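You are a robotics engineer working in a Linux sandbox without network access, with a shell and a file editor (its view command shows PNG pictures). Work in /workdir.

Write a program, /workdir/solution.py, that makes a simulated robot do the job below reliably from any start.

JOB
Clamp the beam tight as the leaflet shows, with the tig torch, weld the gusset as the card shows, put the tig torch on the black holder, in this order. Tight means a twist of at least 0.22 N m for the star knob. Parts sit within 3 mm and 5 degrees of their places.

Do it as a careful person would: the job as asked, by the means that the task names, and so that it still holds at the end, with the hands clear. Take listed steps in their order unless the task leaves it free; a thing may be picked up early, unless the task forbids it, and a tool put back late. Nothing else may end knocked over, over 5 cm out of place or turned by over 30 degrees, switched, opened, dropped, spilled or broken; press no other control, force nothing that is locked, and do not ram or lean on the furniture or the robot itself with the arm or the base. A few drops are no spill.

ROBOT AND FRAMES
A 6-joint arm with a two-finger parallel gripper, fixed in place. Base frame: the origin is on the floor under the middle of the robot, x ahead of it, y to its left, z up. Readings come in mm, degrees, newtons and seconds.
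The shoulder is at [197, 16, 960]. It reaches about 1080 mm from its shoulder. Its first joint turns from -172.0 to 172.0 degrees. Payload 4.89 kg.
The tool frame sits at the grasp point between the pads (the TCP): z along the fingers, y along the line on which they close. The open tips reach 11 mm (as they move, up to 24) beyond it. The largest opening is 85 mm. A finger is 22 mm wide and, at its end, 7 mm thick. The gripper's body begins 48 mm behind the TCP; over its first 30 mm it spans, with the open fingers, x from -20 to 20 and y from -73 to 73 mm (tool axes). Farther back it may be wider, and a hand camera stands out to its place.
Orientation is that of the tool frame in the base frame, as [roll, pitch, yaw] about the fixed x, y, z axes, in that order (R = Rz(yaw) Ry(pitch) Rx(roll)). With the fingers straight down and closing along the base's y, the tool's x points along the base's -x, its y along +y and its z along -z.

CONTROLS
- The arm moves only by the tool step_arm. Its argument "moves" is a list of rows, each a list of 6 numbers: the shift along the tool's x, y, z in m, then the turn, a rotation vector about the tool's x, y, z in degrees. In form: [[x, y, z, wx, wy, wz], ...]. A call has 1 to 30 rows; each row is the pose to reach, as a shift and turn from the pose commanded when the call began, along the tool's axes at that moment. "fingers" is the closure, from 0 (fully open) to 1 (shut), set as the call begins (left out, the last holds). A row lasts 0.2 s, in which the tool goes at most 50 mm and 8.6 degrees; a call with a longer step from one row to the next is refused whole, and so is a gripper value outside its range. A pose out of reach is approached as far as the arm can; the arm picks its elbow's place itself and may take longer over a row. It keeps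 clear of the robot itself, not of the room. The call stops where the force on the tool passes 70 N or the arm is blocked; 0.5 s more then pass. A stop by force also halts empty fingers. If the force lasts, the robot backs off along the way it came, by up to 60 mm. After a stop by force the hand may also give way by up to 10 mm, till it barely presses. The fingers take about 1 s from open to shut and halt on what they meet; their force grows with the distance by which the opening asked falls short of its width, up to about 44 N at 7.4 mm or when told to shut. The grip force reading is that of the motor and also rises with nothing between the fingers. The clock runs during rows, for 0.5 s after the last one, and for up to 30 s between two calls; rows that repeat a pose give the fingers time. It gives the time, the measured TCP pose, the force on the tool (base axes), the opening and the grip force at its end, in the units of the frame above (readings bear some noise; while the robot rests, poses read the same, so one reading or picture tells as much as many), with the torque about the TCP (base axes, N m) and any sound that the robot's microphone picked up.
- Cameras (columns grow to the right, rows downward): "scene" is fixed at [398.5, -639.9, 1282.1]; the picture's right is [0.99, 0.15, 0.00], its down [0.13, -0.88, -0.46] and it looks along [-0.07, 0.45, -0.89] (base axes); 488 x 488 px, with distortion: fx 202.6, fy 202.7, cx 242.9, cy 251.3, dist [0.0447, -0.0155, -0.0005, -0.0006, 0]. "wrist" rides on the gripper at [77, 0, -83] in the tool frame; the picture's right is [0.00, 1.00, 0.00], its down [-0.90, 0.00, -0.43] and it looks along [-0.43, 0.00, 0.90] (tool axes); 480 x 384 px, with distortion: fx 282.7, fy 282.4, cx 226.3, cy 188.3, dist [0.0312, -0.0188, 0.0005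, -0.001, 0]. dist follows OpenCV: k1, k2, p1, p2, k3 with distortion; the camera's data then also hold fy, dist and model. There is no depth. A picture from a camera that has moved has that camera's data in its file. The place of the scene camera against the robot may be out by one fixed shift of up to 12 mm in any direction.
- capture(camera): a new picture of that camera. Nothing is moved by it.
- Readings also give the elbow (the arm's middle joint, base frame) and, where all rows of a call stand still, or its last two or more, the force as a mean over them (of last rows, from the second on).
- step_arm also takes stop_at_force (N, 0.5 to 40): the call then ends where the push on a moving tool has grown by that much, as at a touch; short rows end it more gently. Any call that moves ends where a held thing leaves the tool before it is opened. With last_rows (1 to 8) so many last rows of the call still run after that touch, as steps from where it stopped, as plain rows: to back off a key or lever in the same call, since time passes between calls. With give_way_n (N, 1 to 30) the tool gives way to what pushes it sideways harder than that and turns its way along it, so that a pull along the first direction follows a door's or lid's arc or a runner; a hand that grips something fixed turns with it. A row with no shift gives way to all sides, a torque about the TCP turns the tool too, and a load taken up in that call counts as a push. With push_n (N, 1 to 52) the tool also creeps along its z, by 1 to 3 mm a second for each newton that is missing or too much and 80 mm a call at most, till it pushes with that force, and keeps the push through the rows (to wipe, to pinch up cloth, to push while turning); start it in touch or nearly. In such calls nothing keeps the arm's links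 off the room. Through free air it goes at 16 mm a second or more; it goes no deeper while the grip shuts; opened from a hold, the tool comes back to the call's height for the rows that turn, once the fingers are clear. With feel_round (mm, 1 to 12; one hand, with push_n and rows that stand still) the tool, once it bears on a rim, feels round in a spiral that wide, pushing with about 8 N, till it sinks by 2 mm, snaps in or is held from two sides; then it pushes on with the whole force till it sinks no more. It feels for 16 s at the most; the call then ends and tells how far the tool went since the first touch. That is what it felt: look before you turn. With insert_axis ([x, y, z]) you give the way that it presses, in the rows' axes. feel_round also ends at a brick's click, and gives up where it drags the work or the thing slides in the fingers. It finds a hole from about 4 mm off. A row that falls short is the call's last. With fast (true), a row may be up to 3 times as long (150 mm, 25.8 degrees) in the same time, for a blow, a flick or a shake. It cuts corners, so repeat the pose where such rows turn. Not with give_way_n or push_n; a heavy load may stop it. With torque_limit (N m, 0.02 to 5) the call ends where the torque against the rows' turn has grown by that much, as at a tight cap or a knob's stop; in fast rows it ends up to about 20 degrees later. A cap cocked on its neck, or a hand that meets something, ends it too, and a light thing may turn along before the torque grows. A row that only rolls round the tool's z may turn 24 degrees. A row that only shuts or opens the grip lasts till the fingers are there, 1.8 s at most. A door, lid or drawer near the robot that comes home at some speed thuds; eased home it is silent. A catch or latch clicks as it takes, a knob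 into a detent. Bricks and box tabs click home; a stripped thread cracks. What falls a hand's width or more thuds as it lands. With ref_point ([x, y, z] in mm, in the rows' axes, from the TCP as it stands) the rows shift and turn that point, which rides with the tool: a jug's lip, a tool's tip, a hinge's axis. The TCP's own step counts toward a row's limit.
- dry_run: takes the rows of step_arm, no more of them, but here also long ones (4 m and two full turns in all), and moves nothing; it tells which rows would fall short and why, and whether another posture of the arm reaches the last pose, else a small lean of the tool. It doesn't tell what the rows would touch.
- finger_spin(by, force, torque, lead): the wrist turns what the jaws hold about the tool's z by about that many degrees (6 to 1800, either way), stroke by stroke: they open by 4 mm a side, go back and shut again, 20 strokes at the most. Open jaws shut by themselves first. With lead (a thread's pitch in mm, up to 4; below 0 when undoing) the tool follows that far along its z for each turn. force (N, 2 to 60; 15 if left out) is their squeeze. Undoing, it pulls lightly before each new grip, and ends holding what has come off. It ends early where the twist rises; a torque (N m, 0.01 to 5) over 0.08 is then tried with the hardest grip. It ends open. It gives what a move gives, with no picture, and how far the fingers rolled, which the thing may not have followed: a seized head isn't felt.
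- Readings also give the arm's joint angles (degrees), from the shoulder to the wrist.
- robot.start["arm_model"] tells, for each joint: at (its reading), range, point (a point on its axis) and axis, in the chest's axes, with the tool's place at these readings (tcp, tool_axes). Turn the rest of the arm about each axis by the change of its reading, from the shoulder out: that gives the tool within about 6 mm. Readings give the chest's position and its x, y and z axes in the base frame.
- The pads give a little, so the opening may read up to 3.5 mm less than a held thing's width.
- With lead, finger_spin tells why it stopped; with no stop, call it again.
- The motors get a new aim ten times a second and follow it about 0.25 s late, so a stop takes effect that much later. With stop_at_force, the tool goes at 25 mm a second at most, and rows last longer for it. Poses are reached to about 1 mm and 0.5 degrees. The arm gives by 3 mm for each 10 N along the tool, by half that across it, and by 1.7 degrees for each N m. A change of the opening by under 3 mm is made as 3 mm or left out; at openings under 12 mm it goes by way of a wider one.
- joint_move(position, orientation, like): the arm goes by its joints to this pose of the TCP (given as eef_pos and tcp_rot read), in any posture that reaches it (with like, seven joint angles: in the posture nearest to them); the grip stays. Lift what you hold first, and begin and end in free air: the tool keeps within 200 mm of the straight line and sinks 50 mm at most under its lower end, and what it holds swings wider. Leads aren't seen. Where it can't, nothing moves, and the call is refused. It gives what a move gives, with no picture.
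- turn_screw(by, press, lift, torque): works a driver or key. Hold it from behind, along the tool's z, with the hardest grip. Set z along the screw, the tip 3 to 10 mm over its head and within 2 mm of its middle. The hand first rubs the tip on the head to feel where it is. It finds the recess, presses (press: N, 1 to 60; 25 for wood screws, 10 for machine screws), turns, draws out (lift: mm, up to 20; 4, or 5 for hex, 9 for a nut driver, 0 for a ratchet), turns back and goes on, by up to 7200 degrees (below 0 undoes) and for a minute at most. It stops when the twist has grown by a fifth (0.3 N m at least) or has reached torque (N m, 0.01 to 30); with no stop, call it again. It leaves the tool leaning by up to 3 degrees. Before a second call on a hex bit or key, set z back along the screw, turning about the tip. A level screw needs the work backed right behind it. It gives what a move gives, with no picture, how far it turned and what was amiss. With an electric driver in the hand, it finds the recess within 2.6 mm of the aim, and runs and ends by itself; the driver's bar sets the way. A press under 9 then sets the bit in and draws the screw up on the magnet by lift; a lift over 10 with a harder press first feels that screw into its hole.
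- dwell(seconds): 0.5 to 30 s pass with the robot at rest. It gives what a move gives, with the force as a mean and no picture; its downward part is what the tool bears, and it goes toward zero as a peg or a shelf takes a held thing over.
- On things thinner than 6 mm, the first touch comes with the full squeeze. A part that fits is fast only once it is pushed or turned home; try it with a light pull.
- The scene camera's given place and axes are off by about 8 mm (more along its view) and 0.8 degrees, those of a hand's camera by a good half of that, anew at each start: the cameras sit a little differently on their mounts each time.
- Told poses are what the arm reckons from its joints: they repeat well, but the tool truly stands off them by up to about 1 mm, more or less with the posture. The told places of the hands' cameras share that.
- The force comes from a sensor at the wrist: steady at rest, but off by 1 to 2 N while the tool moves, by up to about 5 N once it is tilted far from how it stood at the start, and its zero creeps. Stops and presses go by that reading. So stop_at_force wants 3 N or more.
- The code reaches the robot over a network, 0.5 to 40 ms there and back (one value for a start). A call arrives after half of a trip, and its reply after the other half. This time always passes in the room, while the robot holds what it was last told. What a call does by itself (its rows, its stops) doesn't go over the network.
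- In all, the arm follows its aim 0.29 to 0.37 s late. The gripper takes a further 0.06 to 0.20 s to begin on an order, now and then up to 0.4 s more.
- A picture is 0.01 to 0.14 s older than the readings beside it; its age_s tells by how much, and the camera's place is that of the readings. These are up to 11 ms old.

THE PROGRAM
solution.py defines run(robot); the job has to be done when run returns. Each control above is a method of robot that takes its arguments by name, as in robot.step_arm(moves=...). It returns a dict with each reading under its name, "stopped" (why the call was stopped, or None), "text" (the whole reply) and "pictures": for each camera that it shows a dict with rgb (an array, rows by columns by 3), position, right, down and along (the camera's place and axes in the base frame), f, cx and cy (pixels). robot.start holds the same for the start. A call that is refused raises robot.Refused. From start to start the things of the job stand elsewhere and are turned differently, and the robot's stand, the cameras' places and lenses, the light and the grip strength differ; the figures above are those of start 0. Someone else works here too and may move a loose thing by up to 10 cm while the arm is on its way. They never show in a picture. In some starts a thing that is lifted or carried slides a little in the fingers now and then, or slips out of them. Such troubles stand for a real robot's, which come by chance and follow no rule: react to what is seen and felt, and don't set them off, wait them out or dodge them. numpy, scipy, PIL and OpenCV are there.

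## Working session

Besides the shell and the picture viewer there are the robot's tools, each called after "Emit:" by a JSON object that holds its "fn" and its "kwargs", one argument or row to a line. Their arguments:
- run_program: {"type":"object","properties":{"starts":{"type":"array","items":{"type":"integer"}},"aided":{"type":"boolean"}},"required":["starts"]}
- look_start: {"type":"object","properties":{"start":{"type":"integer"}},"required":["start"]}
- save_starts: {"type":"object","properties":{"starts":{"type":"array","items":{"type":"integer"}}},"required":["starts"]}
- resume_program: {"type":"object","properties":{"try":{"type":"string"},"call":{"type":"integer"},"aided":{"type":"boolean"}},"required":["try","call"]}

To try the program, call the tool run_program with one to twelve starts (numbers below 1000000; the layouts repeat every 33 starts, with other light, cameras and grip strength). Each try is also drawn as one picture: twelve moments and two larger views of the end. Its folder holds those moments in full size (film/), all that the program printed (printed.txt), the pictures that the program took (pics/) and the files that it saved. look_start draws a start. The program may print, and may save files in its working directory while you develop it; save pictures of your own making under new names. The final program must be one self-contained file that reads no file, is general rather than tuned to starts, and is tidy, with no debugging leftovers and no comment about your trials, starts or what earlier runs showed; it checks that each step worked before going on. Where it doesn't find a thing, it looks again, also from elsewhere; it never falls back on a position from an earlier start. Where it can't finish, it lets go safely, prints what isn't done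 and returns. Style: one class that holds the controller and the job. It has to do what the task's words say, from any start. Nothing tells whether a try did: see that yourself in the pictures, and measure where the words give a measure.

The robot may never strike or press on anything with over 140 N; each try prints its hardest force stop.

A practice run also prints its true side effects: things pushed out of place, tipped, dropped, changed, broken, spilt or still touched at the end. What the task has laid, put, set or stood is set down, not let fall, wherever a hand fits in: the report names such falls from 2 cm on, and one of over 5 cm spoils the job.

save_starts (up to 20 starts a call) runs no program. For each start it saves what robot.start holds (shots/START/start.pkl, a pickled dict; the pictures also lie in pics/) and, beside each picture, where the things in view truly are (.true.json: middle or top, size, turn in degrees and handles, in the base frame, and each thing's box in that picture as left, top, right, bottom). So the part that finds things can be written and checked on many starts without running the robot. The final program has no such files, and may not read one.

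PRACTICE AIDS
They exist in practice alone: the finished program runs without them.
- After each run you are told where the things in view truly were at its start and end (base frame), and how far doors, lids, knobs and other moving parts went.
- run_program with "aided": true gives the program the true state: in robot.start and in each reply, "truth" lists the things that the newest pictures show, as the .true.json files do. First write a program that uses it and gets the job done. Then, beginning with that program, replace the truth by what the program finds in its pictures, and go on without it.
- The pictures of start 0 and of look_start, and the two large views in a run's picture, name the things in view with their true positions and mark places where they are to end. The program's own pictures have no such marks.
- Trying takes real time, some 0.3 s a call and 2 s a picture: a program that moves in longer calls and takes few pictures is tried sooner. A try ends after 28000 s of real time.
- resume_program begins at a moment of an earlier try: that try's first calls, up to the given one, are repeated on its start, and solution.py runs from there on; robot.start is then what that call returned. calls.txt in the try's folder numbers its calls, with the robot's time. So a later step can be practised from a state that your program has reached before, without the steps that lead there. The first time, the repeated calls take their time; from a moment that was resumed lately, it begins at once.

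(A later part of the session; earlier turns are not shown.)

```bash
cd /workdir && sed -n 305,512p src/d_job.py
```

```text
        self.forget(part)
        if doubtful:
            found = self.search(of_kind, area_round(middle, 45 if part.upset else 15), views, part.upset)
        else:
            fit = refined(views, of_kind, part.pose, self.obstacles(), self.grey)
            found = thing(of_kind, fit.pose) if fit.sure and fit.support > 0.45 else None
            self.loose += [found] if found else []
        near_by = found is not None
        if not near_by:
            views += self.scan(area_round(middle, 125 + of_kind.reach / 2), 2, 2 + of_kind.long, 260)
            found = self.search(of_kind, area_round(middle, 125), views, part.upset)
        if found:
            found.measured = part.measured + 1 if np.linalg.norm(middle_of(found) - middle) < 4 else int(near_by and not doubtful)
        return found

    # ---- planning

    def fit_cost(self, tool, width, gaps, part, shapes):
        """How tight it is for the hand to come down round a part, and the opening for it; None if it can't."""
        if any(self.joints(shift(z=z) @ tool) is None for z in (-4, 0, 50)):
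            return None
        options = []
        for gap in gaps:
            opening = min(max(width + 2 * gap, 14), FULL_OPENING)
            room = self.room(tool, opening, shapes)
            if room < -gaps[0]:
                break
            if room > 1.2 and hand_clearance(tool, opening, [part]) > 1.2:
                room = min(room, self.headroom(tool, opening, shapes))
                if room > 1.2:
                    options.append((0.6 * max(4.5 - room, 0) + 0.25 * (gaps[0] - gap), opening))
            if options and options[-1][0] < 0.01:
                break
        setbacks = sum((apart(tool, pose) < (20, 15)).all() for pose in self.setbacks)
        return min(((cost + 2 * setbacks, opening) for cost, opening in options), default=None)

    def taking(self, part, grip, shapes):
        """How tight it is to take a part with a grip, and the opening for it; None if it can't be done."""
        if not hasattr(grip, "taking"):
            skew = np.radians(abs(grip.skew))
            width = grip.width / np.cos(skew) + 22 * np.tan(skew)
            grip.taking = self.fit_cost(grip.tool, width, (7, 4.5, 2.5), part.body, shapes)
            if grip.skew and grip.taking and overlap(thing(part.kind, grip.tool @ grip.hold), shapes) > 0:
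                grip.taking = None
        return grip.taking

    def plan(self, part, options, places, shapes, parking=False):
        """The best of the grips that takes a part to one of the places, or None. parking: it isn't to stay there."""
        best, known, most_tilt = None, {}, 65 if parking else 3 if part.kind is KNOBS else 60
        for grip in options:
            if best and grip.cost + 0.4 >= best.cost:
                break
            ends = [(place, place @ inv(grip.hold)) for place in places]
            ends = [(place, tool) for place, tool in ends if tool[2, 2] < 0 and tilt(tool) < most_tilt]
            if not ends or not self.taking(part, grip, shapes):
                continue
            roll = self.joints(grip.tool)[5]
            for place, tool in ends:
                q = self.joints(tool)
                if q is None:
                    continue
                cost = grip.cost + grip.taking[0] + (tilt(tool) / 30) ** 2 + (abs(roll) + abs(q[5]) + abs(q[5] - roll)) / 900
                if best and cost >= best.cost:
                    continue
                key = tool.round(1).tobytes()
                if key not in known:
                    known[key] = self.fit_cost(tool, grip.width, (4, 2.5), placed(part.kind.shape, place), shapes)
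                if known[key] and (not best or cost + known[key][0] < best.cost):
                    best = Record(part=part, grip=grip, opening=grip.taking[1], place=place, release=known[key][1],
                                  cost=cost + known[key][0], parking=parking)
        return best

    def plan_seating(self, part, place, shapes, most_grips=None):
        return self.plan(part, islice(grips(part), most_grips), [place @ t for t in part.kind.turns], shapes)

    def free_spots(self, part, rest):
        """The poses in which a part could be laid on the open bench, the handiest first.

        A part that has yet to be righted needs more room round it.
        """
        shapes, shoulder, middle = self.obstacles(but=part), apply(inv(self.frame), SHOULDER), middle_of(part)
        spots = level_grid(-210, 160, -460, 560, BENCH, 30).reshape(-1, 3)
        far = np.linalg.norm((spots - shoulder)[:, :2], axis=1)
        effort = np.linalg.norm(spots - middle, axis=1) + 6 * np.maximum(np.abs(far - 660) - 170, 0)
        if fallen(rest):
            effort -= [6 * clearance(spot[None] + 8 * UP, shapes, 70) for spot in spots]
        for spot in spots[np.argsort(effort)]:
            if clearance(spot[None] + 8 * UP, shapes, 20) < 25:
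                continue
            for yaw in sorted(range(-180, 180, 30), key=abs):
                laid = thing(part.kind, flat(*spot, yaw) @ rest)
                if edge_room(laid) > (40 if fallen(part.pose) else 12) and overlap(laid, shapes) < -20:
                    yield laid.pose

    def parkings(self, part, rest, shapes):
        """The plans that lay a part on the open bench in one way, the handiest first."""
        def suits(grip):
            tool = rest @ inv(grip.hold)
            return (tool[2, 2] < -0.43 and apply(tool, hand_points(grip.width + 5))[:, 2].min() > 1.5
                    and self.taking(part, grip, shapes))

        skews = (0,) if part.kind is PINS and not fallen(part.pose) or part.kind.long else (0, -15, 15, -30, 30)
        options = list(islice(filter(suits, grips(part, skews, 2.5)), 20))
        spots = islice(self.free_spots(part, rest), 150 if options else 0)
        return filter(None, (self.plan(part, options, [place], shapes, parking=True) for place in spots))

    def plan_righting(self, part, shapes):
        """A plan that lays a fallen part down nearer to upright, or None."""
        if part.kind.props and tilt(part.pose) > 45:
            props = [pose for pose in part.kind.props if overlap(thing(part.kind, pose), shapes[len(self.fixed):]) < -12]
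            return self.plan(part, grips(part), props, shapes, parking=True)
        return next((plan for rest in landings(part)[:-1] for plan in self.parkings(part, rest, shapes)), None)

    def plan_parking(self, part, suits):
        """A plan that rights a part or else lays it elsewhere on the open bench, where that suits; or None."""
        shapes = self.obstacles(but=part)
        plans = (plan for plan in self.parkings(part, landings(part)[-1], shapes)
                 if apart(plan.place, part.pose)[0] > 40 and suits(thing(part.kind, plan.place), shapes))
        return self.plan_righting(part, shapes) or next(plans, None)

    def plan_drag(self, part, target):
        """A plan that slides a part under the shut fingertips to where it is easy to take, or None."""
        if part.kind in (PINS, TORCHES) or fallen(part.pose):
            return None
        shapes, best = self.obstacles(but=part), None
        top = np.r_[middle_of(part)[:2], np.vstack(part.body.corners)[:, 2].max()]
        tools = [hand(*top, yaw_of(part.pose) + heading, lean) @ shift(11 * np.sign(lean), 0, -tip_depth(0))
                 for lean in (0, 10, -10, 20, -20, 30, -30, 40, -40) for heading in range(0, 360, 30)]
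        rooms = [min(self.room(t, 0, shapes), self.headroom(t, 0, shapes)) for t in tools]
        tools = sorted(((tilt(t) / 30) ** 2 + 0.6 * max(8 - room, 0), k, t) for k, (t, room) in enumerate(zip(tools, rooms)) if room > 3)
        ways = [turn(z=a)[:3, 1] for a in (yaw_of(part.pose), yaw_of(part.pose) + 180, *range(0, 360 * (not part.kind.long), 30))]
        brink = min(12, edge_room(part) - 0.5)
        for distance in range(20, 201, 20):
            moves = [(way, thing(part.kind, shift(*way * distance) @ part.pose)) for way in ways]
            moves = [(way, moved) for way, moved in moves if edge_room(moved) > brink and overlap(moved, shapes) < -2]
            ways, effort = [way for way, _ in moves], 2.5 + distance / 100
            if not tools or best and best.cost < effort + tools[0][0] + 0.5:
                break
            for way, moved in moves:
                onward = self.plan_seating(moved, target, shapes, 30)
                for tightness, _, tool in tools[:12] if onward else ():
                    cost, end = effort + tightness + onward.cost, shift(*way * distance) @ tool
                    if (not best or cost < best.cost) and self.headroom(end, 0, shapes) > 3 and all(
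                            self.room(p, 0, shapes) > 3 for p in line(tool, end, 10)):
                        best = Record(part=part, grip=None, start=tool, end=end, place=moved.pose, cost=cost)
        return best

    def next_move(self, of_kind, place):
        """A plan that seats a part of this kind or, where that is tight or can't be done, one that eases it."""
        parts = sorted((t for t in self.loose if t.kind is of_kind),
                       key=lambda t: (fallen(t.pose), not t.measured, apart(t.pose, place)[0]))

        def leads_on(laid, shapes):
            return self.plan_seating(laid, place, shapes) or self.plan_righting(laid, shapes)

        def gap(other):
            return clearance(apply(other.pose, other.kind.inner), [part.body for part in parts], 40) + 40

        plans = []
        for plan in filter(None, (self.plan_seating(part, place, self.obstacles(but=part)) for part in parts)):
            plans.append(plan)
            if plan.cost < 1.5 or plan.part.measured:
                break
        if not plans:
            plans += islice(filter(None, (self.plan_parking(part, leads_on) for part in parts)), 1)
        if not plans or min(p.cost for p in plans) > 4.5 and not of_kind.long:
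            plans += islice(filter(None, (self.plan_drag(part, place) for part in parts)), 1)
        if not plans:
            neighbours = sorted((t for t in self.loose if t.kind not in (of_kind, TORCHES) and gap(t) < 55), key=gap)
            plans += islice(filter(None, (self.plan_parking(t, lambda laid, _: gap(laid) > 65) for t in neighbours)), 1)
        return min(plans, key=lambda p: p.cost, default=None)

    # ---- handling

    def dropped(self):
        """Tells whether the load has left the fingers, and if so finds it again."""
        if not self.load or abs(self.reply["width"] - self.load.width) < 5 and "left the tool" not in self.reply["text"]:
            return False
        of_kind, pose, self.load = self.load.kind, self.tool() @ self.load.hold, None
        print(f"The {of_kind.name} slipped out of the fingers.")
        self.opening = self.reply["width"]
        self.rise(HOVER)
        falling = (thing(of_kind, shift(z=-3 * k) @ pose, upset=True) for k in range(300))
        self.loose.append(next(t for t in falling if lowest(of_kind.shape, t.pose) < BENCH + 2 or overlap(t, self.obstacles()) > 0))
        self.locate(self.loose[-1])
        return True

    def take(self, plan):
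        """Takes a part up, after a last look at it. If that fails, it is located anew."""
        part, grip = plan.part, plan.grip
        if not self.travel(withdrawn(grip.tool, HOVER), plan.opening):
            self.setbacks.append(grip.tool)
            return False
        fit = self.sight(part, leeway(part.kind, part.pose))
        distance, angle = apart(fit.pose, part.pose)
        still_there = fit.sure and distance < 3.5 and angle * part.kind.reach < 250
        if still_there or part.measured > 1:
            tool = fit.pose @ inv(part.pose) @ grip.tool if still_there and not (part.kind.long or fallen(part.pose)) else grip.tool
            self.glide(withdrawn(tool, HOVER - 12))
            self.feel(tool, 4, 7)
            if apart(self.tool(), tool)[0] < 3:
                self.fingers(0)
                if abs(self.reply["width"] - grip.width) < 3:
                    x, _, z = (inv(self.tool()) @ tool)[:3, 3]
                    self.load = Record(kind=part.kind, hold=shift(x, 0, z) @ grip.hold, width=self.reply["width"])
                    self.load.marks = None if part.kind.long else landmarks(self.look(), part.kind.shape, self.load.hold)
                    self.forget(part)
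                    self.rise(32, 8)
```

```bash
cd /workdir && cat src/c2_find.py
```

```text
CELL, LAYER, DIRECTIONS = 1.5, 3, 8
PINCH = shift(z=12)


def bench_grey(views):
    """The colour that the bench has in these pictures."""
    grid = level_grid(-240, 180, -480, 560, BENCH, 12)
    seen = np.vstack([sample(v.image, project(v, grid))[sample(v.free, project(v, grid)) > 0.99] for v in views])
    return np.median(seen / np.maximum(seen.mean(1, keepdims=True), 0.01), 0)


def likeness(rgb, colour, grey):
    """How near pixels come to a colour, from 0 to 1. A glint counts as shiny metal."""
    red, green, blue = np.moveaxis(np.log(np.maximum(rgb / grey, 0.02)), -1, 0)
    near = np.exp(-((red - green - colour[0]) / colour[2]) ** 2 - ((blue - green - colour[1]) / colour[3]) ** 2)
    return np.where((colour is SHINY) & (blue > 0.33), 1, near * (green > -1.7)).astype(np.float32)


def level_maps(views, area, z, colour, grey):
    """How well the views agree, at each cell of a level, on an edge of each direction and on a colour."""
    grid = level_grid(*area, z, CELL)
    total, weights = np.zeros((DIRECTIONS + 1, *grid.shape[:2]), np.float32), np.full(grid.shape[:2], 0.3, np.float32)
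    for view in views:
        local = apply(inv(view.pose), grid[::8, ::8])
        inside = np.argwhere(sample(view.free, pixels(view, local)) * (local[..., 2] < 480) > 0) * 8
        if not len(inside):
            continue
        patch = tuple(slice(max(lo - 8, 0), hi + 8) for lo, hi in zip(inside.min(0), inside.max(0)))
        local = apply(inv(view.pose), grid[patch])
        uv = pixels(view, local)
        level = sample(view.image, uv)
        weight = sample(view.free, uv) * np.minimum(300 / np.linalg.norm(local, axis=2), 1).astype(np.float32) ** 3
        dx, dy = (cv2.Sobel(level, -1, *order, scale=1 / 8) for order in ((0, 1), (1, 0)))
        xx, yy, xy = (cv2.transform(a * b, np.ones((1, 3))) for a, b in ((dx, dx), (dy, dy), (dx, dy)))
        energy = xx + yy + 1e-9
        strength = weight * np.sqrt(energy) / (np.sqrt(energy) + 0.04)
        for k, angle in enumerate(np.arange(DIRECTIONS) * 2 * np.pi / DIRECTIONS):
            across = 0.5 + (0.5 * (yy - xx) * float(np.cos(angle)) - xy * float(np.sin(angle))) / energy
            total[k][patch] += strength * (across * across) ** 2
        total[-1][patch] += weight * likeness(cv2.blur(level, (2, 2)), colour, grey.astype(np.float32))
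        weights[patch] += weight
    return np.round(255 * total / weights).astype(np.uint8)


def top_edges(shape):
    """60 samples of the level edges that show from above, shared fairly between their directions."""
    s = facing(shape, np.array([0, 0, 5000.0]))[0]
    s = s[np.abs(s[:, 5]) < 0.6]
    group = np.round(np.arctan2(s[:, 4], s[:, 3]) / np.pi * 4).astype(int) % 4
    share = np.cumsum(np.bincount(group)[group] ** -0.5)
    return s[np.searchsorted(share, (np.arange(60) + 0.5) / 60 * share[-1])]


def border_for(of_kind):
    """By how many cells the maps have to reach beyond the area in which a part's middle may be."""
    return int((1.25 * of_kind.reach + 8) / CELL)


def guesses(levels, area, of_kind, rest, floors, most):
    """The poses at which a part, lying in one way on one of these floors, best matches the maps of the levels."""
    s = top_edges(placed(of_kind.shape, rest))
    inner = s[:, :3] - 3 * unit((s[:, 6:9] + s[:, 9:12]) * [1, 1, 0])
    solid = np.flatnonzero(np.abs(s[:, 6:9] + s[:, 9:12]).sum(1) > 0.1)[::2]
    layers, border = np.round(s[:, 2] / LAYER).astype(int), border_for(of_kind)
    maps = {k: np.stack([levels(k + round(floor / LAYER)) for floor in floors], -1) for k in set(layers)}
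    rows, columns = np.array(maps[layers[0]].shape[1:3]) - 2 * border

    def added(chosen, channels, points):
        total = np.zeros((rows, columns, len(floors)), np.uint16)
        for k, channel, (i, j) in zip(chosen, channels, np.round(points[:, :2] / CELL).astype(int) + border):
            total += maps[k][channel, i:i + rows, j:j + columns]
        return total * np.float32(1 / 255 / len(points))

    best, best_yaw = np.zeros((2, rows, columns, len(floors)), np.float32)
    for yaw in np.arange(0, 360 if tilt(rest) > 0.1 else of_kind.period, min(170 / of_kind.reach, 15)):
        ways = np.round((np.degrees(np.arctan2(s[:, 4], s[:, 3])) + yaw) / 180 * DIRECTIONS).astype(int) % DIRECTIONS
        edges = added(layers, ways, apply(turn(z=yaw), s[:, :3]))
        score = edges * (0.2 + added(layers[solid], [-1] * len(solid), apply(turn(z=yaw), inner[solid])))
        best_yaw[score > best] = yaw
        best = np.maximum(best, score)
    return [(best[i, j, k], flat(area[0] + i * CELL, area[2] + j * CELL, floors[k], best_yaw[i, j, k]) @ rest)
            for i, j, k in peaks(best, 0.1, (11, 11, 1), most)]


def without(view, bodies, outlines=()):
    """The view with these bodies, and the edges of those outlines, masked out."""
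    mask = np.zeros(view.free.shape, np.uint8)
    for corners in (c for body in bodies for c in body.corners):
        local = apply(inv(view.pose), corners)
        if local[:, 2].min() > 10:
            cv2.fillConvexPoly(mask, cv2.convexHull(pixels(view, local).round().astype(np.int32)), 1)
    for shape in outlines:
        local = apply(inv(view.pose), facing(shape, view.pose[:3, 3])[0][:, :3])
        for uv in pixels(view, local[local[:, 2] > 10]).round().astype(int).tolist():
            cv2.circle(mask, uv, 1, 1, -1)
    return Record(**{**vars(view), "free": view.free * (1 - cv2.dilate(mask, np.ones((3, 3))))})


def clear_of(view, points, blockers):
    """Which points the view shows."""
    local = apply(inv(view.pose), points)
    shown = (sample(view.free, pixels(view, local)[None])[0] > 0.99) & (local[:, 2] > 20)
    shown[shown] = ~hidden(points[shown], view.pose[:3, 3], blockers, 0.0)
    return shown


def best_views(views, points, count):
    """The views that show these points largest."""
    merits = [clear_of(v, points, ()) @ np.linalg.norm(points - v.pose[:3, 3], axis=1) ** -2.0 for v in views]
    return {k for k in np.argsort(merits)[-count:] if merits[k] > 0.1 * max(merits)}


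def examine(views, of_kind, pose, spread, others, grey, reaches=(5, 4, 2.5, 1.5, 1.5)):
    """Fits a part to the best views, and rates how well its edges and its colour are borne out."""
    middle, inner = apply(pose, of_kind.middle), apply(pose, of_kind.inner)
    pieces = [inner[of_kind.inner[:, 1] * side > 120] for side in (1, -1)] if of_kind.long else []
    views = [views[k] for k in best_views(views, inner, 5 - len(pieces)).union(*(best_views(views, p, 3) for p in pieces))]
    blockers = [planes for planes, _, _ in solids_near(others, middle - of_kind.reach - 70, middle + of_kind.reach + 70)]
    fit = fit_pose(views, of_kind.shape, pose, shift(*middle), spread, blockers, reaches)
    top = apply(fit.pose, of_kind.inner[inner[:, 2] >= np.percentile(inner[:, 2], 75 * (of_kind is PINS))])
    colours = [sample(v.image, project(v, top)[None])[0][clear_of(v, top, blockers)] for v in views]
    fit.colour = likeness(np.vstack(colours + [np.zeros((1, 3))]), of_kind.colour, grey).mean()
    fit.merit = (fit.seen > 15) * fit.support * (0.5 + fit.colour)
    fit.sure = fit.merit > 0.42
    return fit


def leeway(of_kind, pose, rise=0.0, rock=0.0):
    """How far a part may be off a pose: three shifts and three turns."""
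    swing = min(150 / of_kind.reach, 10)
    return [3, 3, rise, rock * swing, rock * swing, 0 if of_kind is PINS and not fallen(pose) else swing]


def by_its_ends(views, shape, pose):
    """The pose of a long part, moved along its length to where its ends show best."""
    ends = shape_of(shape.samples[np.abs(shape.samples[:, 1]) > 145], shape.solids, shape.corners)
    views = [views[k] for y in (-160, 160) for k in best_views(views, apply(pose, [(0, y - 20, 12), (0, y + 20, 12)]), 3)]
    fits = [fit_pose(views, ends, pose @ shift(y=y), pose, [0, 4, 0, 0, 0, 0], reaches=(4, 2, 1.5)) for y in range(-24, 25, 6)]
    return max(fits, key=lambda f: f.support).pose


def refined(views, of_kind, pose, others, grey):
    """The fit of a part as it lies on the level, or tilted where it leans or that is clearly better."""
    leaning = np.abs(pose[2, :3]).max() < 0.9999
    level = examine(views, of_kind, pose, leeway(of_kind, pose, 1 + 2 * leaning, leaning), others, grey)
    if level.support < 0.27:
        return level
    if of_kind.long:
        level = examine(views, of_kind, by_its_ends(views, of_kind.shape, level.pose), leeway(of_kind, pose, 1.0), others, grey)
    tilted = examine(views, of_kind, level.pose, leeway(of_kind, pose, 3.0, 1.0), others, grey)
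    if leaning:
        tilted.merit -= 0.06
        return tilted
    hover = lowest(of_kind.shape, level.pose) - BENCH
    if hover < 1.3:
        level = examine(views, of_kind, shift(z=-hover) @ level.pose, leeway(of_kind, pose), others, grey, reaches=(2, 1.5))
    better = tilted.support > level.support + 0.1 and lowest(of_kind.shape, tilted.pose) > BENCH - 1.5
    return tilted if better and apart(tilted.pose, level.pose)[1] > (1.5 if of_kind.long else 6) else level


def truest(views, of_kind, fit, others, grey):
    """Of a fit and its doubles, the one for which the pictures hold most evidence."""
    fits = [examine(views, of_kind, fit.pose @ double, leeway(of_kind, fit.pose), others, grey, (3, 1.5, 1.5)) for double in of_kind.doubles]
    return max([fit] + fits, key=lambda f: (f.support - 0.4) * f.seen)


def fit_held(view, shape, hold, spread=(1, 0.1, 1, 0, 2, 0), reaches=(2.5, 1.5, 1.5)):
    """Refines the pose of a shape in the tool frame."""
    fit = fit_pose([view], shape, view.tool @ hold, view.tool @ PINCH, spread, (), reaches)
    fit.hold = inv(view.tool) @ fit.pose
    return fit


def landmarks(view, shape, hold):
    """The fit of those edges of a held part that show well and would betray a slide, or None if they are too few."""
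    rough = fit_held(view, shape, hold, np.ones(6), (4, 2.5, 1.5))
    found = edge_matches(view, shape, inv(view.pose) @ rough.pose, (), 2.0)
    if found is None:
        return None
    keep = (found.contrast > 0.6) & (np.abs(found.offset) < 1.2) & (np.abs(found.samples[:, 3:6] @ hold[1, :3]) > 0.45)
    marks = shape_of(found.samples[keep], shape.solids, shape.corners)
    fit = fit_held(view, marks, rough.hold)
    return Record(shape=marks, **vars(fit)) if fit.seen > 5 else None


def slide_in_hand(view, marks):
    """How a held part has slid and swung between the pads since its landmarks were noted, or None if it hasn't."""
    best = fit_held(view, marks.shape, marks.hold)
    most = best.support + 0.15
    for (x, z), swing in product(((0, 0), (0, 4), (3, 0), (-3, 0)), (0, 4, -4, 8, -8, 13, -13)):
        fit = fit_held(view, marks.shape, shift(x, 0, z) @ about(PINCH[:3, 3], turn(y=swing)) @ marks.hold, reaches=(5, 3, 1.5, 1.5))
        merit = fit.support - np.abs(twist(inv(PINCH) @ fit.hold @ inv(marks.hold) @ PINCH)) @ [0.01, 0, 0.005, 0, 0.003, 0]
        if merit > most and fit.seen > 0.6 * marks.seen:
            best, most = fit, merit
    corners = np.vstack(marks.shape.corners)
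    moved = np.linalg.norm(apply(best.hold, corners) - apply(marks.hold, corners), axis=1).max()
    return untwist(twist(best.hold @ inv(marks.hold)) * [1, 0, 1, 0, 1, 0]) if best.support > 0.3 and moved > 2 else None


def dimmed(view):
    """The view without glints, which drown the faint outline of a lying pin."""
    local = cv2.medianBlur(np.clip(128 * view.image, 0, 255).astype(np.uint8), 41) / np.float32(128)
    return Record(**{**vars(view), "edges": np.minimum(view.image, 1.1 * local)})


def overlap(part, shapes):
    """How deep a part lies in the shapes. The spigot of a pin in a hole doesn't count."""
    inner = np.vstack([part.kind.inner, part.kind.middle])
    if part.kind is PINS and np.linalg.norm(SOCKETS - part.pose[:2, 3], axis=1).min() < 3:
        inner = inner[inner[:, 2] > 16]
    return -clearance(apply(part.pose, inner), shapes, 2.0)


def likeliest(options, of_kind, count, each):
    """The poses of the count best guesses, with no more than each of them at one spot."""
    poses, spots = [], np.zeros((0, 3))
    for _, pose in sorted(options, key=lambda guess: -guess[0]):
        spot = apply(pose, of_kind.middle)
        if len(poses) < count and (np.linalg.norm((spots - spot)[:, :2], axis=1) < 15).sum() < each:
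            poses, spots = poses + [pose], np.vstack([spots, spot])
    return poses


def find_parts(views, area, wanted, known, grey, anywhere=False):
    """Finds the wanted parts (a list of kinds) besides the known things.

    As a rule they are taken to lie on the bench; with anywhere they may as well lean, or lie on other things.
    """
    found, bodies, outlines = [], [t.body for t in known], [PIN_RACK, BAR_RACK, BENCH_TOP]
    if anywhere:
        views, blockers = [without(v, [], outlines + bodies + [JIG, RINGS, HOLDER]) for v in views], FIXTURES + bodies
    else:
        views, blockers = [without(v, bodies + [JIG, HOLDER], outlines) for v in views], []
    for of_kind, upright in product((TORCHES, STRAPS, KNOBS, GUSSETS, TUBES, BARS, RIBS, PINS), (False,) if anywhere else (True, False)):
        missing = sum(k is of_kind for k in wanted) - sum(t.kind is of_kind for t in found)
        if missing <= 0:
            continue
        clean = [without(v, [t.body for t in found]) for v in views]
        dim = lru_cache(None)(lambda: [dimmed(v) for v in clean])
        mapped = np.add(area, border_for(of_kind) * CELL * np.array([-1, 1, -1, 1]))
        levels = lru_cache(None)(lambda k: level_maps(clean, mapped, k * LAYER, of_kind.colour, grey))
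        rests = attitudes(of_kind) if anywhere else of_kind.rests[:1] if upright else of_kind.rests[1:]
        floors = np.arange(BENCH, 40, 6) if anywhere else [BENCH] + [BENCH + 5] * (of_kind is PINS and upright)
        options = [g for rest in rests for g in guesses(levels, area, of_kind, rest, floors, 2 * missing + 4)]
        fits = [refined(dim() if of_kind is PINS and fallen(pose) else clean, of_kind, pose, blockers, grey)
                for pose in likeliest(options, of_kind, 2 * missing + (26 if anywhere else 7), 12)]
        for fit in sorted(fits, key=lambda f: -f.merit):
            part = thing(of_kind, fit.pose, anywhere)
            depth, height = overlap(part, FIXTURES + [t.body for t in known + found]), lowest(of_kind.shape, fit.pose) - BENCH
            good = missing and fit.sure and depth < 4 and height > -3 and (height < 3 or depth > -8)
            if DEBUG: DEBUG('   ', of_kind.name, apply(fit.pose, of_kind.middle).round(), round(np.degrees(np.arccos(np.clip(fit.pose[2, 2], -1, 1)))), round(yaw_of(fit.pose @ turn(y=-90 * (tilt(fit.pose) > 10)))), f'{fit.support:.2f} {fit.colour:.2f} {fit.seen:.0f}', round(depth, 1), good)
            if good:
                found.append(thing(of_kind, truest(clean, of_kind, fit, blockers, grey).pose, True) if anywhere else part)
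                missing -= 1
    return found
DEBUG = None
```

```bash
cd /workdir && cat src/b2_cell.py src/dev.py src/x4.py src/x5.py
```

```text
# ------------------------------------------------------------------------------ the jig and kit

BENCH = -18.0
BENCH_AREA = (-251.5, 480.0, -545.0, 590.0)
HOLES = np.array([(50.5, 130), (50.5, -130), (-29.2, 169), (-29.2, -169), (-50.5, 130), (-50.5, -130)])
RINGS = join(*(marking(circle(radius, 24, x, y), 0) for x, y in HOLES for radius in (5.5, 8.1, 11.4)))
MIDDLE, STUD, BLOCK = 8.5, 105.0, 145.0
LENGTHWAYS = turn(x=90)


def mirrored(*shapes):
    """The shapes and their mirror images across the middle of the jig."""
    return join(*shapes, *(placed(s, np.diag([1.0, -1, 1, 1])) for s in shapes))


def beam(x, y, z0, z1, bevel):
    """A box that reaches x and y to either side, with its long edges bevelled."""
    half = [(x - bevel, z0), (x, z0 + bevel), (x, z1 - bevel), (x - bevel, z1)]
    section = half + [(-a, b) for a, b in half[::-1]]
    return placed(loft([(section, -y), (section, y)]), LENGTHWAYS)


JIG = join(box(-76, 76, -200, 200, BENCH, 0), box(59, 76, -125, -100, 0, 10), mirrored(
    lathe([(4, 0), (4, 45)], MIDDLE, STUD), box(-15, 32, BLOCK - 8.5, BLOCK + 8.5, 0, 16), box(-15, 32, 34, 46, 0, 21),
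    box(-4, 21, 46, 52, 0, 27.5), box(24.5, 48, 161, 169, 0, 19),
    lathe([(8, 0), (8, 7)], 64, 187), lathe([(8, 0), (8, 7)], -64, 187)))
SOCKETS = np.vstack([HOLES, list(product((23.5, 73.5), (275, 330, 385)))])
PIN_RACK = join(box(2.5, 93.5, 250, 410, BENCH, 1), *(marking(circle(6, 16, x, y), 1) for x, y in SOCKETS[6:]))
RACK_SIDE = -144.5
BAR_RACK = join(box(-145, -108, -102, 142, BENCH, -16),
                *(box(x, x + 12.5, y, y + 24, BENCH, -2) for x in (RACK_SIDE, -121) for y in (-102, 118)))
HOLDER = join(box(-185, -130, -379, -245, BENCH, -12),
              *(box(x0, x1, y, y + 12, BENCH, top) for y in (-267, -369)
                for x0, x1, top in ((-177, -136, 49), (-177, -173, 66), (-140, -136, 66))),
              *(box(-168, -145, y, y + 15, 39, 52) for y in (-255, -384)))
PLACARDS = join(loft([(oblong(185, 480, 110, 575), BENCH), (oblong(345, 480, 110, 575), 290)], step=99),
                loft([(oblong(215, 480, -185, 110), BENCH), (oblong(345, 480, -185, 110), 230)], step=99))
WELDER = join(box(246, 520, -441, -301, BENCH, 186), box(255, 520, -390, -352, 186, 240), box(226, 246, -428, -388, 75, 115),
              *(box(223, 246, y - 14, y + 14, 9, 37) for y in (-332, -408)))
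LEAD = join(cable(7, (-156.5, -400, 60), (-156.5, -440, 52), (-153, -473, 28), (-125, -508, -3), (-85, -539, -15), (10, -555, -15)),
            cable(7, (228, -408, 23), (190, -413, 16), (150, -429, -8), (134, -452, -15), (155, -485, -15), (250, -487, -15)))
SURROUNDINGS = [PLACARDS, WELDER, LEAD]
FIXTURES = [JIG, PIN_RACK, BAR_RACK, HOLDER]
BENCH_TOP = marking(oblong(*BENCH_AREA), BENCH)

TORCH_HOME = flat(-156.5, -312, 60)
TORCH_HEAD = shift(0, 101.5, -58.3) @ turn(x=11.8)
TORCH = outlined(join(
    rounded_box(11, 61, 10.5, 4), *(placed(lathe(p), LENGTHWAYS) for p in ([(6.5, -84), (6.5, -61)], [(6, 61), (6, 74)])),
    *(placed(lathe(p), TORCH_HEAD) for p in ([(0.3, 0), (1, 2), (1, 5)], [(4.7, 5), (5.3, 27)],
                                             [(5.3, 27), (8.3, 36), (8.7, 70)], [(5, 70), (5, 92)]))))

PIN = join(lathe([(3.5, 0), (5, 2), (5, 14)]), lathe([(8, 14), (8, 39), (5, 45)]))
TUBE = join(beam(12.5, 160, 0, 25, 1.2),
            *(placed(marking(oblong(-10.5, 10.5, 2, 23), 160), turn(z=a) @ LENGTHWAYS) for a in (0, 180)))
BAR = box(-4, 4, -160, 160, 0, 25)
CHANNEL = [(-12.5, 0), (-9.5, 0), (-9.5, 22), (9.5, 22), (9.5, 0), (12.5, 0), (12.5, 25), (-12.5, 25)]
RIB = filled(placed(loft([(CHANNEL, -24), (CHANNEL, 24)]), LENGTHWAYS),
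             box(-12.5, -9.5, -24, 24, 0, 25), box(9.5, 12.5, -24, 24, 0, 25), box(-12.5, 12.5, -24, 24, 22, 25))
GUSSET = join(box(-24, 24, -45, 45, 0, 4), lathe([(10, 4), (10, 26)]), marking(circle(4.5), 26))
STRAP = join(box(-11, 11, -48, 48, 0, 12), marking(circle(5), 12))
STAR = circle(1, 60) * (13.6 + 4.3 * np.abs(np.cos(np.arange(60) * np.pi / 10)) ** 1.3)[:, None]
KNOB = join(lathe([(8.5, 0), (8.5, 11)]), marking(circle(4.3), 25),
            filled(loft([(STAR, 11), (STAR, 25)], smooth=True), loft([(circle(13, 12), z) for z in (11, 25)]),
                   *(loft([(circle(3.6, 8, x, y), z) for z in (11, 25)]) for x, y in circle(13.6, 6))))


def handle(point, way, width, bite, cost=0.0):
    """A place to pinch: the closing line's middle and way (an azimuth or UP), and how far the pads should reach below it."""
    across = UP if way is UP else turn(z=way)[:3, 0]
    return Record(point=np.array(point, float), across=across, width=width, bite=bite, cost=cost)


def resting(shape, pose):
    """The pose of a shape, turned like this, that lies on the level z = 0 over the origin."""
    corners = apply(pose, np.vstack(shape.corners))
    middle = (corners.min(0) + corners.max(0)) / 2
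    return shift(-middle[0], -middle[1], -corners[:, 2].min()) @ pose


def kind(name, shape, colour, period, most_tilt, handles, places, entry, falls=(), leanings=(), doubles=(), props=()):
    """A sort of part.

    period is the angle about z after which it looks the same, most_tilt how far from upright it can seem to be,
    and entry how far above its place it can first meet the jig. falls are the other ways in which it can be
    laid down, leanings those in which it is often found, and doubles the turns after which it looks much the same.
    props are poses on a fixture that help a fallen part up again.
    """
    corners, s = np.vstack(shape.corners), shape.samples[::3]
    middle = (corners.min(0) + corners.max(0)) / 2
    rests = [shift(z=-corners[:, 2].min())] + [resting(shape, turn(*way)) for way in (*falls, *leanings)]
    return Record(name=name, shape=shape, colour=colour, period=period, turns=[turn(z=a) for a in range(0, 360, period)],
                  most_tilt=most_tilt, handles=handles, places=places, entry=entry, props=props, rests=rests, landings=rests[:1 + len(falls)],
                  doubles=[about(middle, turn(*way)) for way in doubles], middle=middle, reach=np.ptp(corners, axis=0).max() / 2,
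                  long=np.ptp(corners[:, 1]) > 200, inner=s[:, :3] - 2.5 * unit(s[:, 6:9] + s[:, 9:12]))


# Colours against the bench's grey: log(red / green) and log(blue / green), and how far each may stray.
SHINY, STEEL = (-0.055, 0.04, 0.035, 0.16), (0.075, 0.0, 0.045, 0.07)
YELLOW, RED, BLUE = (0.07, -0.58, 0.2, 0.24), (0.95, 0.0, 0.4, 0.3), (-0.5, 0.6, 0.4, 0.4)
PINS = kind("pin", PIN, SHINY, 15, 130,
            [handle((0, 0, z), a, 16, 6, cost) for a in range(0, 180, 15) for z, cost in ((26, 0), (31, 0.6))]
            + [handle((0, y, 22.5), UP, 45, 6, 2) for y in (0, 6, -6)],
            [flat(x, y, -14) for x, y in HOLES], 14, falls=[(0, 90)], leanings=[(0, 75), (0, 60)])
ALONG = [((0, y, z), bite, abs(y) / 6 + cost) for y in (0, 12, -12, 24, -24)
         for z, bite, cost in ((12.5, 8, 0), (19, 8, 2.6), (22, 2, 6))]
TUBES = kind("square tube", TUBE, STEEL, 180, 45, [handle(p, 0, 25, bite, cost) for p, bite, cost in ALONG], [flat(-29, 0, 0)], 31)
BARS = kind("flat bar", BAR, STEEL, 180, 90, [handle(p, 0, 8, bite, cost) for p, bite, cost in ALONG] + [handle((0, 0, 12.5), UP, 25, 2)],
            [flat(37.5, 0, 0)], 31, falls=[(0, 90)],
            props=[flat(RACK_SIDE - 4.5, 20, -2, yaw) @ resting(BAR, turn(y=roll)) for yaw in (0, 180) for roll in (90, -90)])
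RIBS = kind("rib", RIB, STEEL, 180, 180,
            [handle((0, y, 18), 0, 25, 7, abs(y) / 8) for y in (0, 10, -10)]
            + [handle((0, 0, z), 90, 48, 8, 1) for z in (18, 12.5)] + [handle((0, 0, 12.5), UP, 25, 8, 1)],
            [flat(MIDDLE, y, 0, 90) for y in (BLOCK, -BLOCK)], 25,
            falls=[(0, 90), (90, 0), (0, 180)], doubles=[(0, 90), (0, 180), (0, -90)])
GUSSETS = kind("gusset", GUSSET, STEEL, 180, 180,
               [handle((0, 0, 17), a, 20, 8, 0.3 * (a % 90 > 0)) for a in range(0, 180, 15)]
               + [handle((0, y, 2), 0, 48, 8, cost) for y, cost in ((32, 3), (-32, 3), (0, 4))]
               + [handle((x, y, 2), UP, 4, 6, 3) for x in (15, -15) for y in (24, -24)],
               [flat(MIDDLE, 0, 21)], 7, falls=[(0, 50), (68, 0), (0, 122.5), (0, 180)], leanings=[(148, 0)])
STRAPS = kind("strap", STRAP, YELLOW, 180, 90,
              [handle((0, y, 6), 0, 22, 4, abs(y) / 12) for y in (0, 18, -18, 36, -36)] + [handle((x, 0, 6), UP, 12, 4) for x in (0, 6, -6)],
              [flat(MIDDLE, y, 25, 90) for y in (STUD, -STUD)], 20, falls=[(0, 50), (0, 90)])
KNOBS = kind("star knob", KNOB, RED, 60, 180, [handle((0, 0, 19), a, 35, 8, 1.5 * (a % 60 == 0)) for a in range(0, 180, 30)],
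             [flat(MIDDLE, y, 37) for y in (STUD, -STUD)], 8,
             falls=[(90, 0), (0, 180)], leanings=[(58, 0)], doubles=[(0, 0, 20), (0, 0, -20)])
TORCHES = kind("tig torch", TORCH, BLUE, 360, 100,
               [handle((0, y, 0), way, width, 8, (24 - y) / 12) for way, width in ((0, 22), (UP, 21)) for y in (24, 12, 0)],
               [TORCH_HOME], 18, falls=[(0, 90), (0, -90)], props=[shift(z=8) @ TORCH_HOME @ turn(y=roll) for roll in (35, -35)])
TORCHES.inner = TORCHES.inner[np.abs(TORCHES.inner[:, 1]) < 58]
KIT = PINS, TUBES, BARS, RIBS, GUSSETS, STRAPS, KNOBS


def thing(of_kind, pose, upset=False):
    """A part in a pose. One that is upset has had a fall or a knock, and may lie in any way and on anything."""
    if of_kind is PINS and fallen(pose):
        pose = pose @ turn(z=np.degrees(np.arctan2(-pose[2, 1], -pose[2, 0])))
    return Record(kind=of_kind, pose=pose, body=placed(of_kind.shape, pose), upset=upset, measured=0)


def attitudes(of_kind):
    """Poses that between them come near to every way in which a part can lie or lean."""
    k, corners = np.arange(4000), np.vstack(of_kind.shape.corners) - of_kind.middle
    heights, angles = np.linspace(1, np.cos(np.radians(of_kind.most_tilt)), len(k)), k * np.pi * (3 - 5 ** 0.5)
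    ups = np.c_[np.c_[np.cos(angles), np.sin(angles)] * np.sqrt(1 - heights ** 2)[:, None], heights]
    ups = ups[np.abs(ups[:, 1]) * of_kind.reach < 34]
    poses, gaps = list(of_kind.rests), np.full(len(ups), np.inf)
    for pose in poses:
        for t in of_kind.turns:
            gaps = np.minimum(gaps, np.abs((ups - (pose @ t)[2, :3]) @ corners[::1 + len(corners) // 60].T).max(1))
        if pose is poses[-1] and gaps.max() > (5.5 if of_kind is not TORCHES else 16):
            poses.append(resting(of_kind.shape, aligning(ups[gaps.argmax()], UP)))
    return poses


def middle_of(part):
    return apply(part.pose, part.kind.middle)


def lowest(shape, pose):
    return apply(pose, np.vstack(shape.corners))[:, 2].min()


def edge_room(part):
    """How far a part keeps from the edges of the bench."""
    corners = np.vstack(part.body.corners)[:, :2]
    return min((corners - BENCH_AREA[::2]).min(), (BENCH_AREA[1::2] - corners).min())


def landings(part):
    """The ways to lay a part down, each turned as little as can be: those nearer to upright, and last as it lies."""
    angle, poses = lambda pose: apart(pose, part.pose)[1], []
    for rest in part.kind.landings:
        spins = [(part.pose @ inv(rest @ t), rest @ t) for t in part.kind.turns]
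        poses.append(min((turn(z=np.degrees(np.arctan2(s[1, 0] - s[0, 1], s[0, 0] + s[1, 1]))) @ pose for s, pose in spins), key=angle))
    as_it_lies = min(poses, key=angle)
    return [pose for pose in poses if pose[2, 2] > as_it_lies[2, 2] + 0.1 and part.kind is not PINS] + [as_it_lies]


def grip_at(part, pinch, flip, lean, bite, skew, cost):
    """The tool's pose, and the part's pose in the tool, for one way to take a part by a handle."""
    across, point = part.pose[:3, :3] @ pinch.across, apply(part.pose, pinch.point)
    sine, cosine = abs(np.sin(np.radians(lean))), np.cos(np.radians(lean))
    inward = min(22, bite / max(sine, 1e-6)) / 2
    tool = hand(*point, np.degrees(np.arctan2(across[1], across[0])) + 90 + flip, lean)
    tool = tool @ shift(np.sign(lean) * (11 - inward), 0, (bite - inward * sine) / cosine - tip_depth(pinch.width))
    tool = about(point, aligning(across * [1, 1, 0], across)) @ tool
    return Record(tool=about(point, turn(z=skew)) @ tool, hold=inv(tool) @ part.pose, width=pinch.width, skew=skew, cost=cost)


def grips(part, skews=(0,), lean_step=10):
    """The ways to take a part, best first.

    A skew grip comes down turned against the part, and the closing fingers draw the part square.
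    """
    slopes = [(h, abs(part.pose[2, :3] @ h.across)) for h in part.kind.handles]
    ways = [(h, flip, lean, h.bite - less, skew, h.cost + 10 * slope ** 2 + 0.4 * less + (lean / 30) ** 2 + abs(skew) / 8)
            for (h, slope), flip, lean, less, skew in product(slopes, (0, 180), np.arange(-60, 61, lean_step), (0, 2, 4, 6), skews)
            if h.bite - less >= 2 and slope < (0.2 if part.kind is PINS else 0.72) and (h.width <= 25 or not skew)]
    return (grip_at(part, *way) for way in sorted(ways, key=lambda way: way[-1]))

import pickle,time,traceback
np.set_printoptions(suppress=True,linewidth=200,precision=1)
NAMES={'locating pin':(PINS,22.5,0),'short square tube':(TUBES,12.5,90),'flat bar':(BARS,12.5,90),'channel rib':(RIBS,12.5,0),'gusset':(GUSSETS,13,90),'clamp strap':(STRAPS,6,0),'star knob':(KNOBS,12.5,0)}
KINDS={k.name:k for k in KIT+(TORCHES,)}
def pz(p): return np.r_[p[:3,3],yaw_of(p),np.degrees(np.arccos(np.clip(p[2,2],-1,1)))]
class Dev(WeldJob):
    def __init__(s,robot):
        super().__init__(robot); s.log=[]; s.tag=''; s.truth=robot.start.get('truth'); s.ncall=0; s.states={}
        class R:
            def __getattr__(_,k):
                f=getattr(robot,k)
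                if not callable(f) or k=='Refused': return f
                def g(**a):
                    o=f(**a); s.ncall+=1
                    if k=='capture': s.truth=o.get('truth'); s.pic=o['pictures'][a['camera']]
                    elif k!='step_arm' or o['stopped'] and "row's line" not in o['text'] or 'push_n' in a or 'heard' in o['text'] or 'sound' in o['text'] or 'reach' in o['text']: s.say('   reply',k,' | '.join(l for l in o['text'].split('\n') if not l.startswith(('chest','elbow','joint','t:','wrist_torque','grip_f'))))
                    return o
                return g
        s.robot=R(); s.out=open('dev.txt','w')
        g=globals(); ex,rf=examine,refined
        g['DEBUG']=lambda *a:s.say(' .',*a) if s.tag.startswith('loc') and float(a[5].split()[0])>0.3 else None
        def ex2(views,k,pose,*a,**kw):
            f=ex(views,k,pose,*a,**kw); s.fit=(pose,f); return f
        g['examine']=ex2
    def say(s,*a): print(f'[{s.ncall} t={s.reply["t"]:.0f}]',*a,file=s.out,flush=True)
    def fitmsg(s,frame=None):
        p,f=s.fit; d=twist(inv(p)@f.pose); return f'd{d} sup {f.support:.2f} col {f.colour:.2f} seen {f.seen:.0f}'
    def look(s):
        v=super().look()
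        s.log.append(dict(tag=s.tag,call=s.ncall,pic=s.pic,pose=v.pose,tool=v.tool,opening=v.opening,frame=s.frame,truth=s.truth,hold=s.load.hold if s.load else None,part=getattr(s,'cur',None),things=[(t.kind.name,t.pose) for t in s.things()]))
        return v
    def checkpoint(s):
        s.states[s.ncall]=dict(frame=s.frame,aim=s.aim,opening=s.opening,mounts=s.mounts[:40],correction=s.correction,grey=s.grey,loose=[(t.kind.name,t.pose) for t in s.loose],seated=[(t.kind.name,t.pose) for t in s.seated])
    def restore(s,d):
        for k in('frame','aim','opening','mounts','correction','grey'): setattr(s,k,d[k])
        s.loose,s.seated=([thing(KINDS[n],p) for n,p in d[k]] for k in('loose','seated')); s.margin=4; s.fixed=FIXTURES+SURROUNDINGS
    def dump(s): pickle.dump(s.log,open('log.pkl','wb')); pickle.dump(s.states,open('states.pkl','wb'))
    def calibrate(s):
        if RESUME: s.restore(RESUME); return None
        s.tag='cal'; v=super().calibrate(); s.say('cal',twist(s.correction),twist(s.frame)); return v
    def survey(s,views=(),upset=False):
        if views is None: return
        s.tag='survey'; t0=time.time(); super().survey(views,upset); s.say('survey missing',[k.name for k in s.missing()],[(t.kind.name,pz(t.pose)) for t in s.loose if tilt(t.pose)>3],round(time.time()-t0))
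    def install(s,k,place):
        if any(t.kind is k and apart(t.pose,place)[0]<3 for t in s.seated): return
        s.checkpoint(); s.say('=====',k.name,place[:2,3]); return super().install(k,place)
    def weld(s):
        s.checkpoint(); s.say('===== weld'); return super().weld()
    def next_move(s,k,place):
        t0=time.time(); p=super().next_move(k,place)
        if p and p.grip is None: s.say('plan PUSH',pz(p.part.pose),pz(p.place),pz(p.start),f'c{p.cost:.1f} {time.time()-t0:.0f}s')
        elif p: s.say('plan','PARK '+str(pz(p.place)) if p.parking else '',p.part.kind.name,pz(p.part.pose),f'c{p.cost:.1f} lean {tilt(p.grip.tool):.0f}/{tilt(p.place@inv(p.grip.hold)):.0f} skew {p.grip.skew} open {p.opening:.0f}/{p.release:.0f} {time.time()-t0:.0f}s')
        return p
    def locate(s,part):
        s.tag='loc '+part.kind.name; s.cur=(part.kind.name,part.pose); old=list(s.loose); r=super().locate(part)
        new=[t for t in s.loose if not any(t is o for o in old)]
        s.say('locate',part.kind.name,pz(part.pose),'->',f'm{r.measured}' if r and r.measured else 'WIDE','upset' if part.upset else '',[pz(t.pose) for t in new],s.fitmsg()); return r
    def sight(s,part,spread):
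        s.cur=(part.kind.name,part.pose); f=super().sight(part,spread); s.say(' ',s.tag,s.fitmsg()); return f
    def take(s,plan):
        s.tag='hover '+plan.part.kind.name; r=super().take(plan)
        s.say('  take',r,s.reply['width'],*(('hold dev',twist(s.load.hold@inv(plan.grip.hold))) if r else ())); return r
    def true_hold(s):
        L=s.load; mid=apply(s.frame@s.tool()@L.hold,L.kind.middle)
        c=[t for t in s.truth or () if 'centre' in t and np.linalg.norm(np.array(t['centre'])-mid)<40 and (NAMES.get(t['name'],[TORCHES if 'torch' in t['name'] else None])[0] is L.kind)]
        return f"true {(s.frame@s.tool())[:3,:3].T@(np.array(c[0]['centre'])-mid)} tilt {c[0]['tilt']}/{tilt(s.tool()@L.hold):.0f}" if c else ''
    def slid(s):
        s.tag='held '+s.load.kind.name; h=s.load.hold
        if s.load.kind.long: s.look()
        r=super().slid(); s.say('  held',twist(s.load.hold@inv(h)),f'w {s.reply["width"]}',s.true_hold(),'CHANGED' if r else ''); return r
    def fingers(s,o):
        super().fingers(o)
        if o==0 and s.tag.startswith('hover'): s.tag='grasped'+s.tag[5:]
    def rise(s,h,*a):
        if s.load and s.tag.startswith('grasped'):
            if s.load.kind.long: s.look()
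            m=s.load.marks; s.say('  grasped',f'sup {m.support:.2f} n {m.seen:.0f}' if m else 'nomarks',f'w {s.reply["width"]}',s.true_hold()); s.tag='lift'
        return super().rise(h,*a)
    def seam_brightness(s):
        s.tag='seam'; b=super().seam_brightness(); s.say('  seam',(b*100).round().astype(int).tolist()); return b
    def touch(s,*a):
        r=super().touch(*a); s.say('  touch',a,r,s.reply.get('mean force'),(s.tool()@s.load.hold@TORCH_HEAD)[:3,3]); return r
    def tighten(s,place):
        r=super().tighten(place); s.say('  TIGHT',r,'h %.1f'%s.height(place)); return r
    def feel(s,goal,step,force):
        r=super().feel(goal,step,force)
        if not r: s.say('   felt at',(s.tool()-goal)[:3,3],'F',s.frame[:3,:3].T@s.reply['wrist_force'],'T',(s.frame[:3,:3].T@s.reply['wrist_torque']*100).round())
        return r
    def lower(s,place,enough):
        r=super().lower(place,enough); s.say('  lower',r,twist(inv(place)@s.tool()@s.load.hold)); return r
    def sits(s,part):
        s.tag='sits '+part.kind.name; r=super().sits(part)
        if not r or s.log[-1]['call']!=s.ncall or s.opening==85: s.say('  SITS',r,s.fitmsg())
        return r
    def put_torch_back(s,plan):
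        super().put_torch_back(plan); s.tag='end'; s.look_at(((-10,0,25),150,0,0),((-10,0,25),260,0,-20))
RESUME=None
def run(robot):
    a=Dev(robot)
    try: a.run()
    except Exception: a.say(traceback.format_exc()); raise
    finally: a.dump()

class Chaos(Dev):
    def __init__(s,robot):
        super().__init__(robot); s.rng=np.random.default_rng(int(abs(robot.start['eef_pos'][0]*10+robot.start['eef_pos'][1]*100))+SEED); s.todo={k:list(v) for k,v in PLAN.items()}; s.pending=None
    def install(s,k,place):
        if k.name in SKIP: return
        try: super().install(k,place)
        except RuntimeError as e:
            s.say('GAVE UP',e)
            if s.load: s.put_aside()
            SKIP.append(k.name)
    def weld(s):
        if 'weld' in SKIP: raise RuntimeError('skipped')
        return super().weld()
    def truths(s,k):
        return [(apply(inv(s.frame),t['centre']).round(),t['tilt']) for t in s.truth or () if 'centre' in t and NAMES.get(t['name'],[TORCHES if 'torch' in t['name'] else None])[0] is k and np.linalg.norm(apply(inv(s.frame),t['centre'])-s.near)<140]
    def locate(s,part):
        r=super().locate(part)
        if part.upset or part.kind is TORCHES:
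            s.near=middle_of(r or part); s.say('   TRUTH',s.truths(part.kind),'est',middle_of(r).round() if r else None)
        return r
    def take(s,plan):
        r=super().take(plan); todo=s.todo.get(plan.part.kind.name)
        if not r or not todo or fallen(plan.part.pose): return r
        mode=todo.pop(0); s.say('CHAOS',plan.part.kind.name,mode)
        if mode=='way': s.pending=s.rng.uniform(0.35,0.9); return r
        if mode is None: return r
        if mode=='spin':
            s.rise(75)
            for a in s.rng.permutation([88,-88,80,-80]).tolist()+[70,-70]:
                g=s.aim@turn(y=a)
                if all(s.room(p,s.opening,s.obstacles())>5 for p in line(s.aim,g,20)): s.glide(g); break
        elif any(mode):
            P=s.aim@s.load.hold; m=apply(P,s.load.kind.middle)
            s.rise(22); s.glide(shift(z=22)@about(m,turn(*P[:3,:3]@np.r_[mode,0]))@shift(z=-22)@s.aim)
        s.send([s.aim]*2,fingers=max(0,1-(s.load.width+30)/85))
        return not s.dropped()
    def travel(s,goal,opening=None):
        if s.load and s.pending:
            poses=s.route(goal); k=int(len(poses)*s.pending); s.pending=None
            s.send(poses[:k]); s.send(poses[k:k+3],fingers=max(0,1-(s.load.width+30)/85))
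            return not s.dropped()
        return super().travel(goal,opening)
def run(robot):
    a=Chaos(robot)
    try: a.run()
    except Exception: a.say(traceback.format_exc()); raise
    finally: a.dump()
SEED=1; SKIP=['pin','rib','star knob']
PLAN={'flat bar':[(0,48)],'gusset':['spin'],'strap':[(0,62)],'tig torch':['way']}
```

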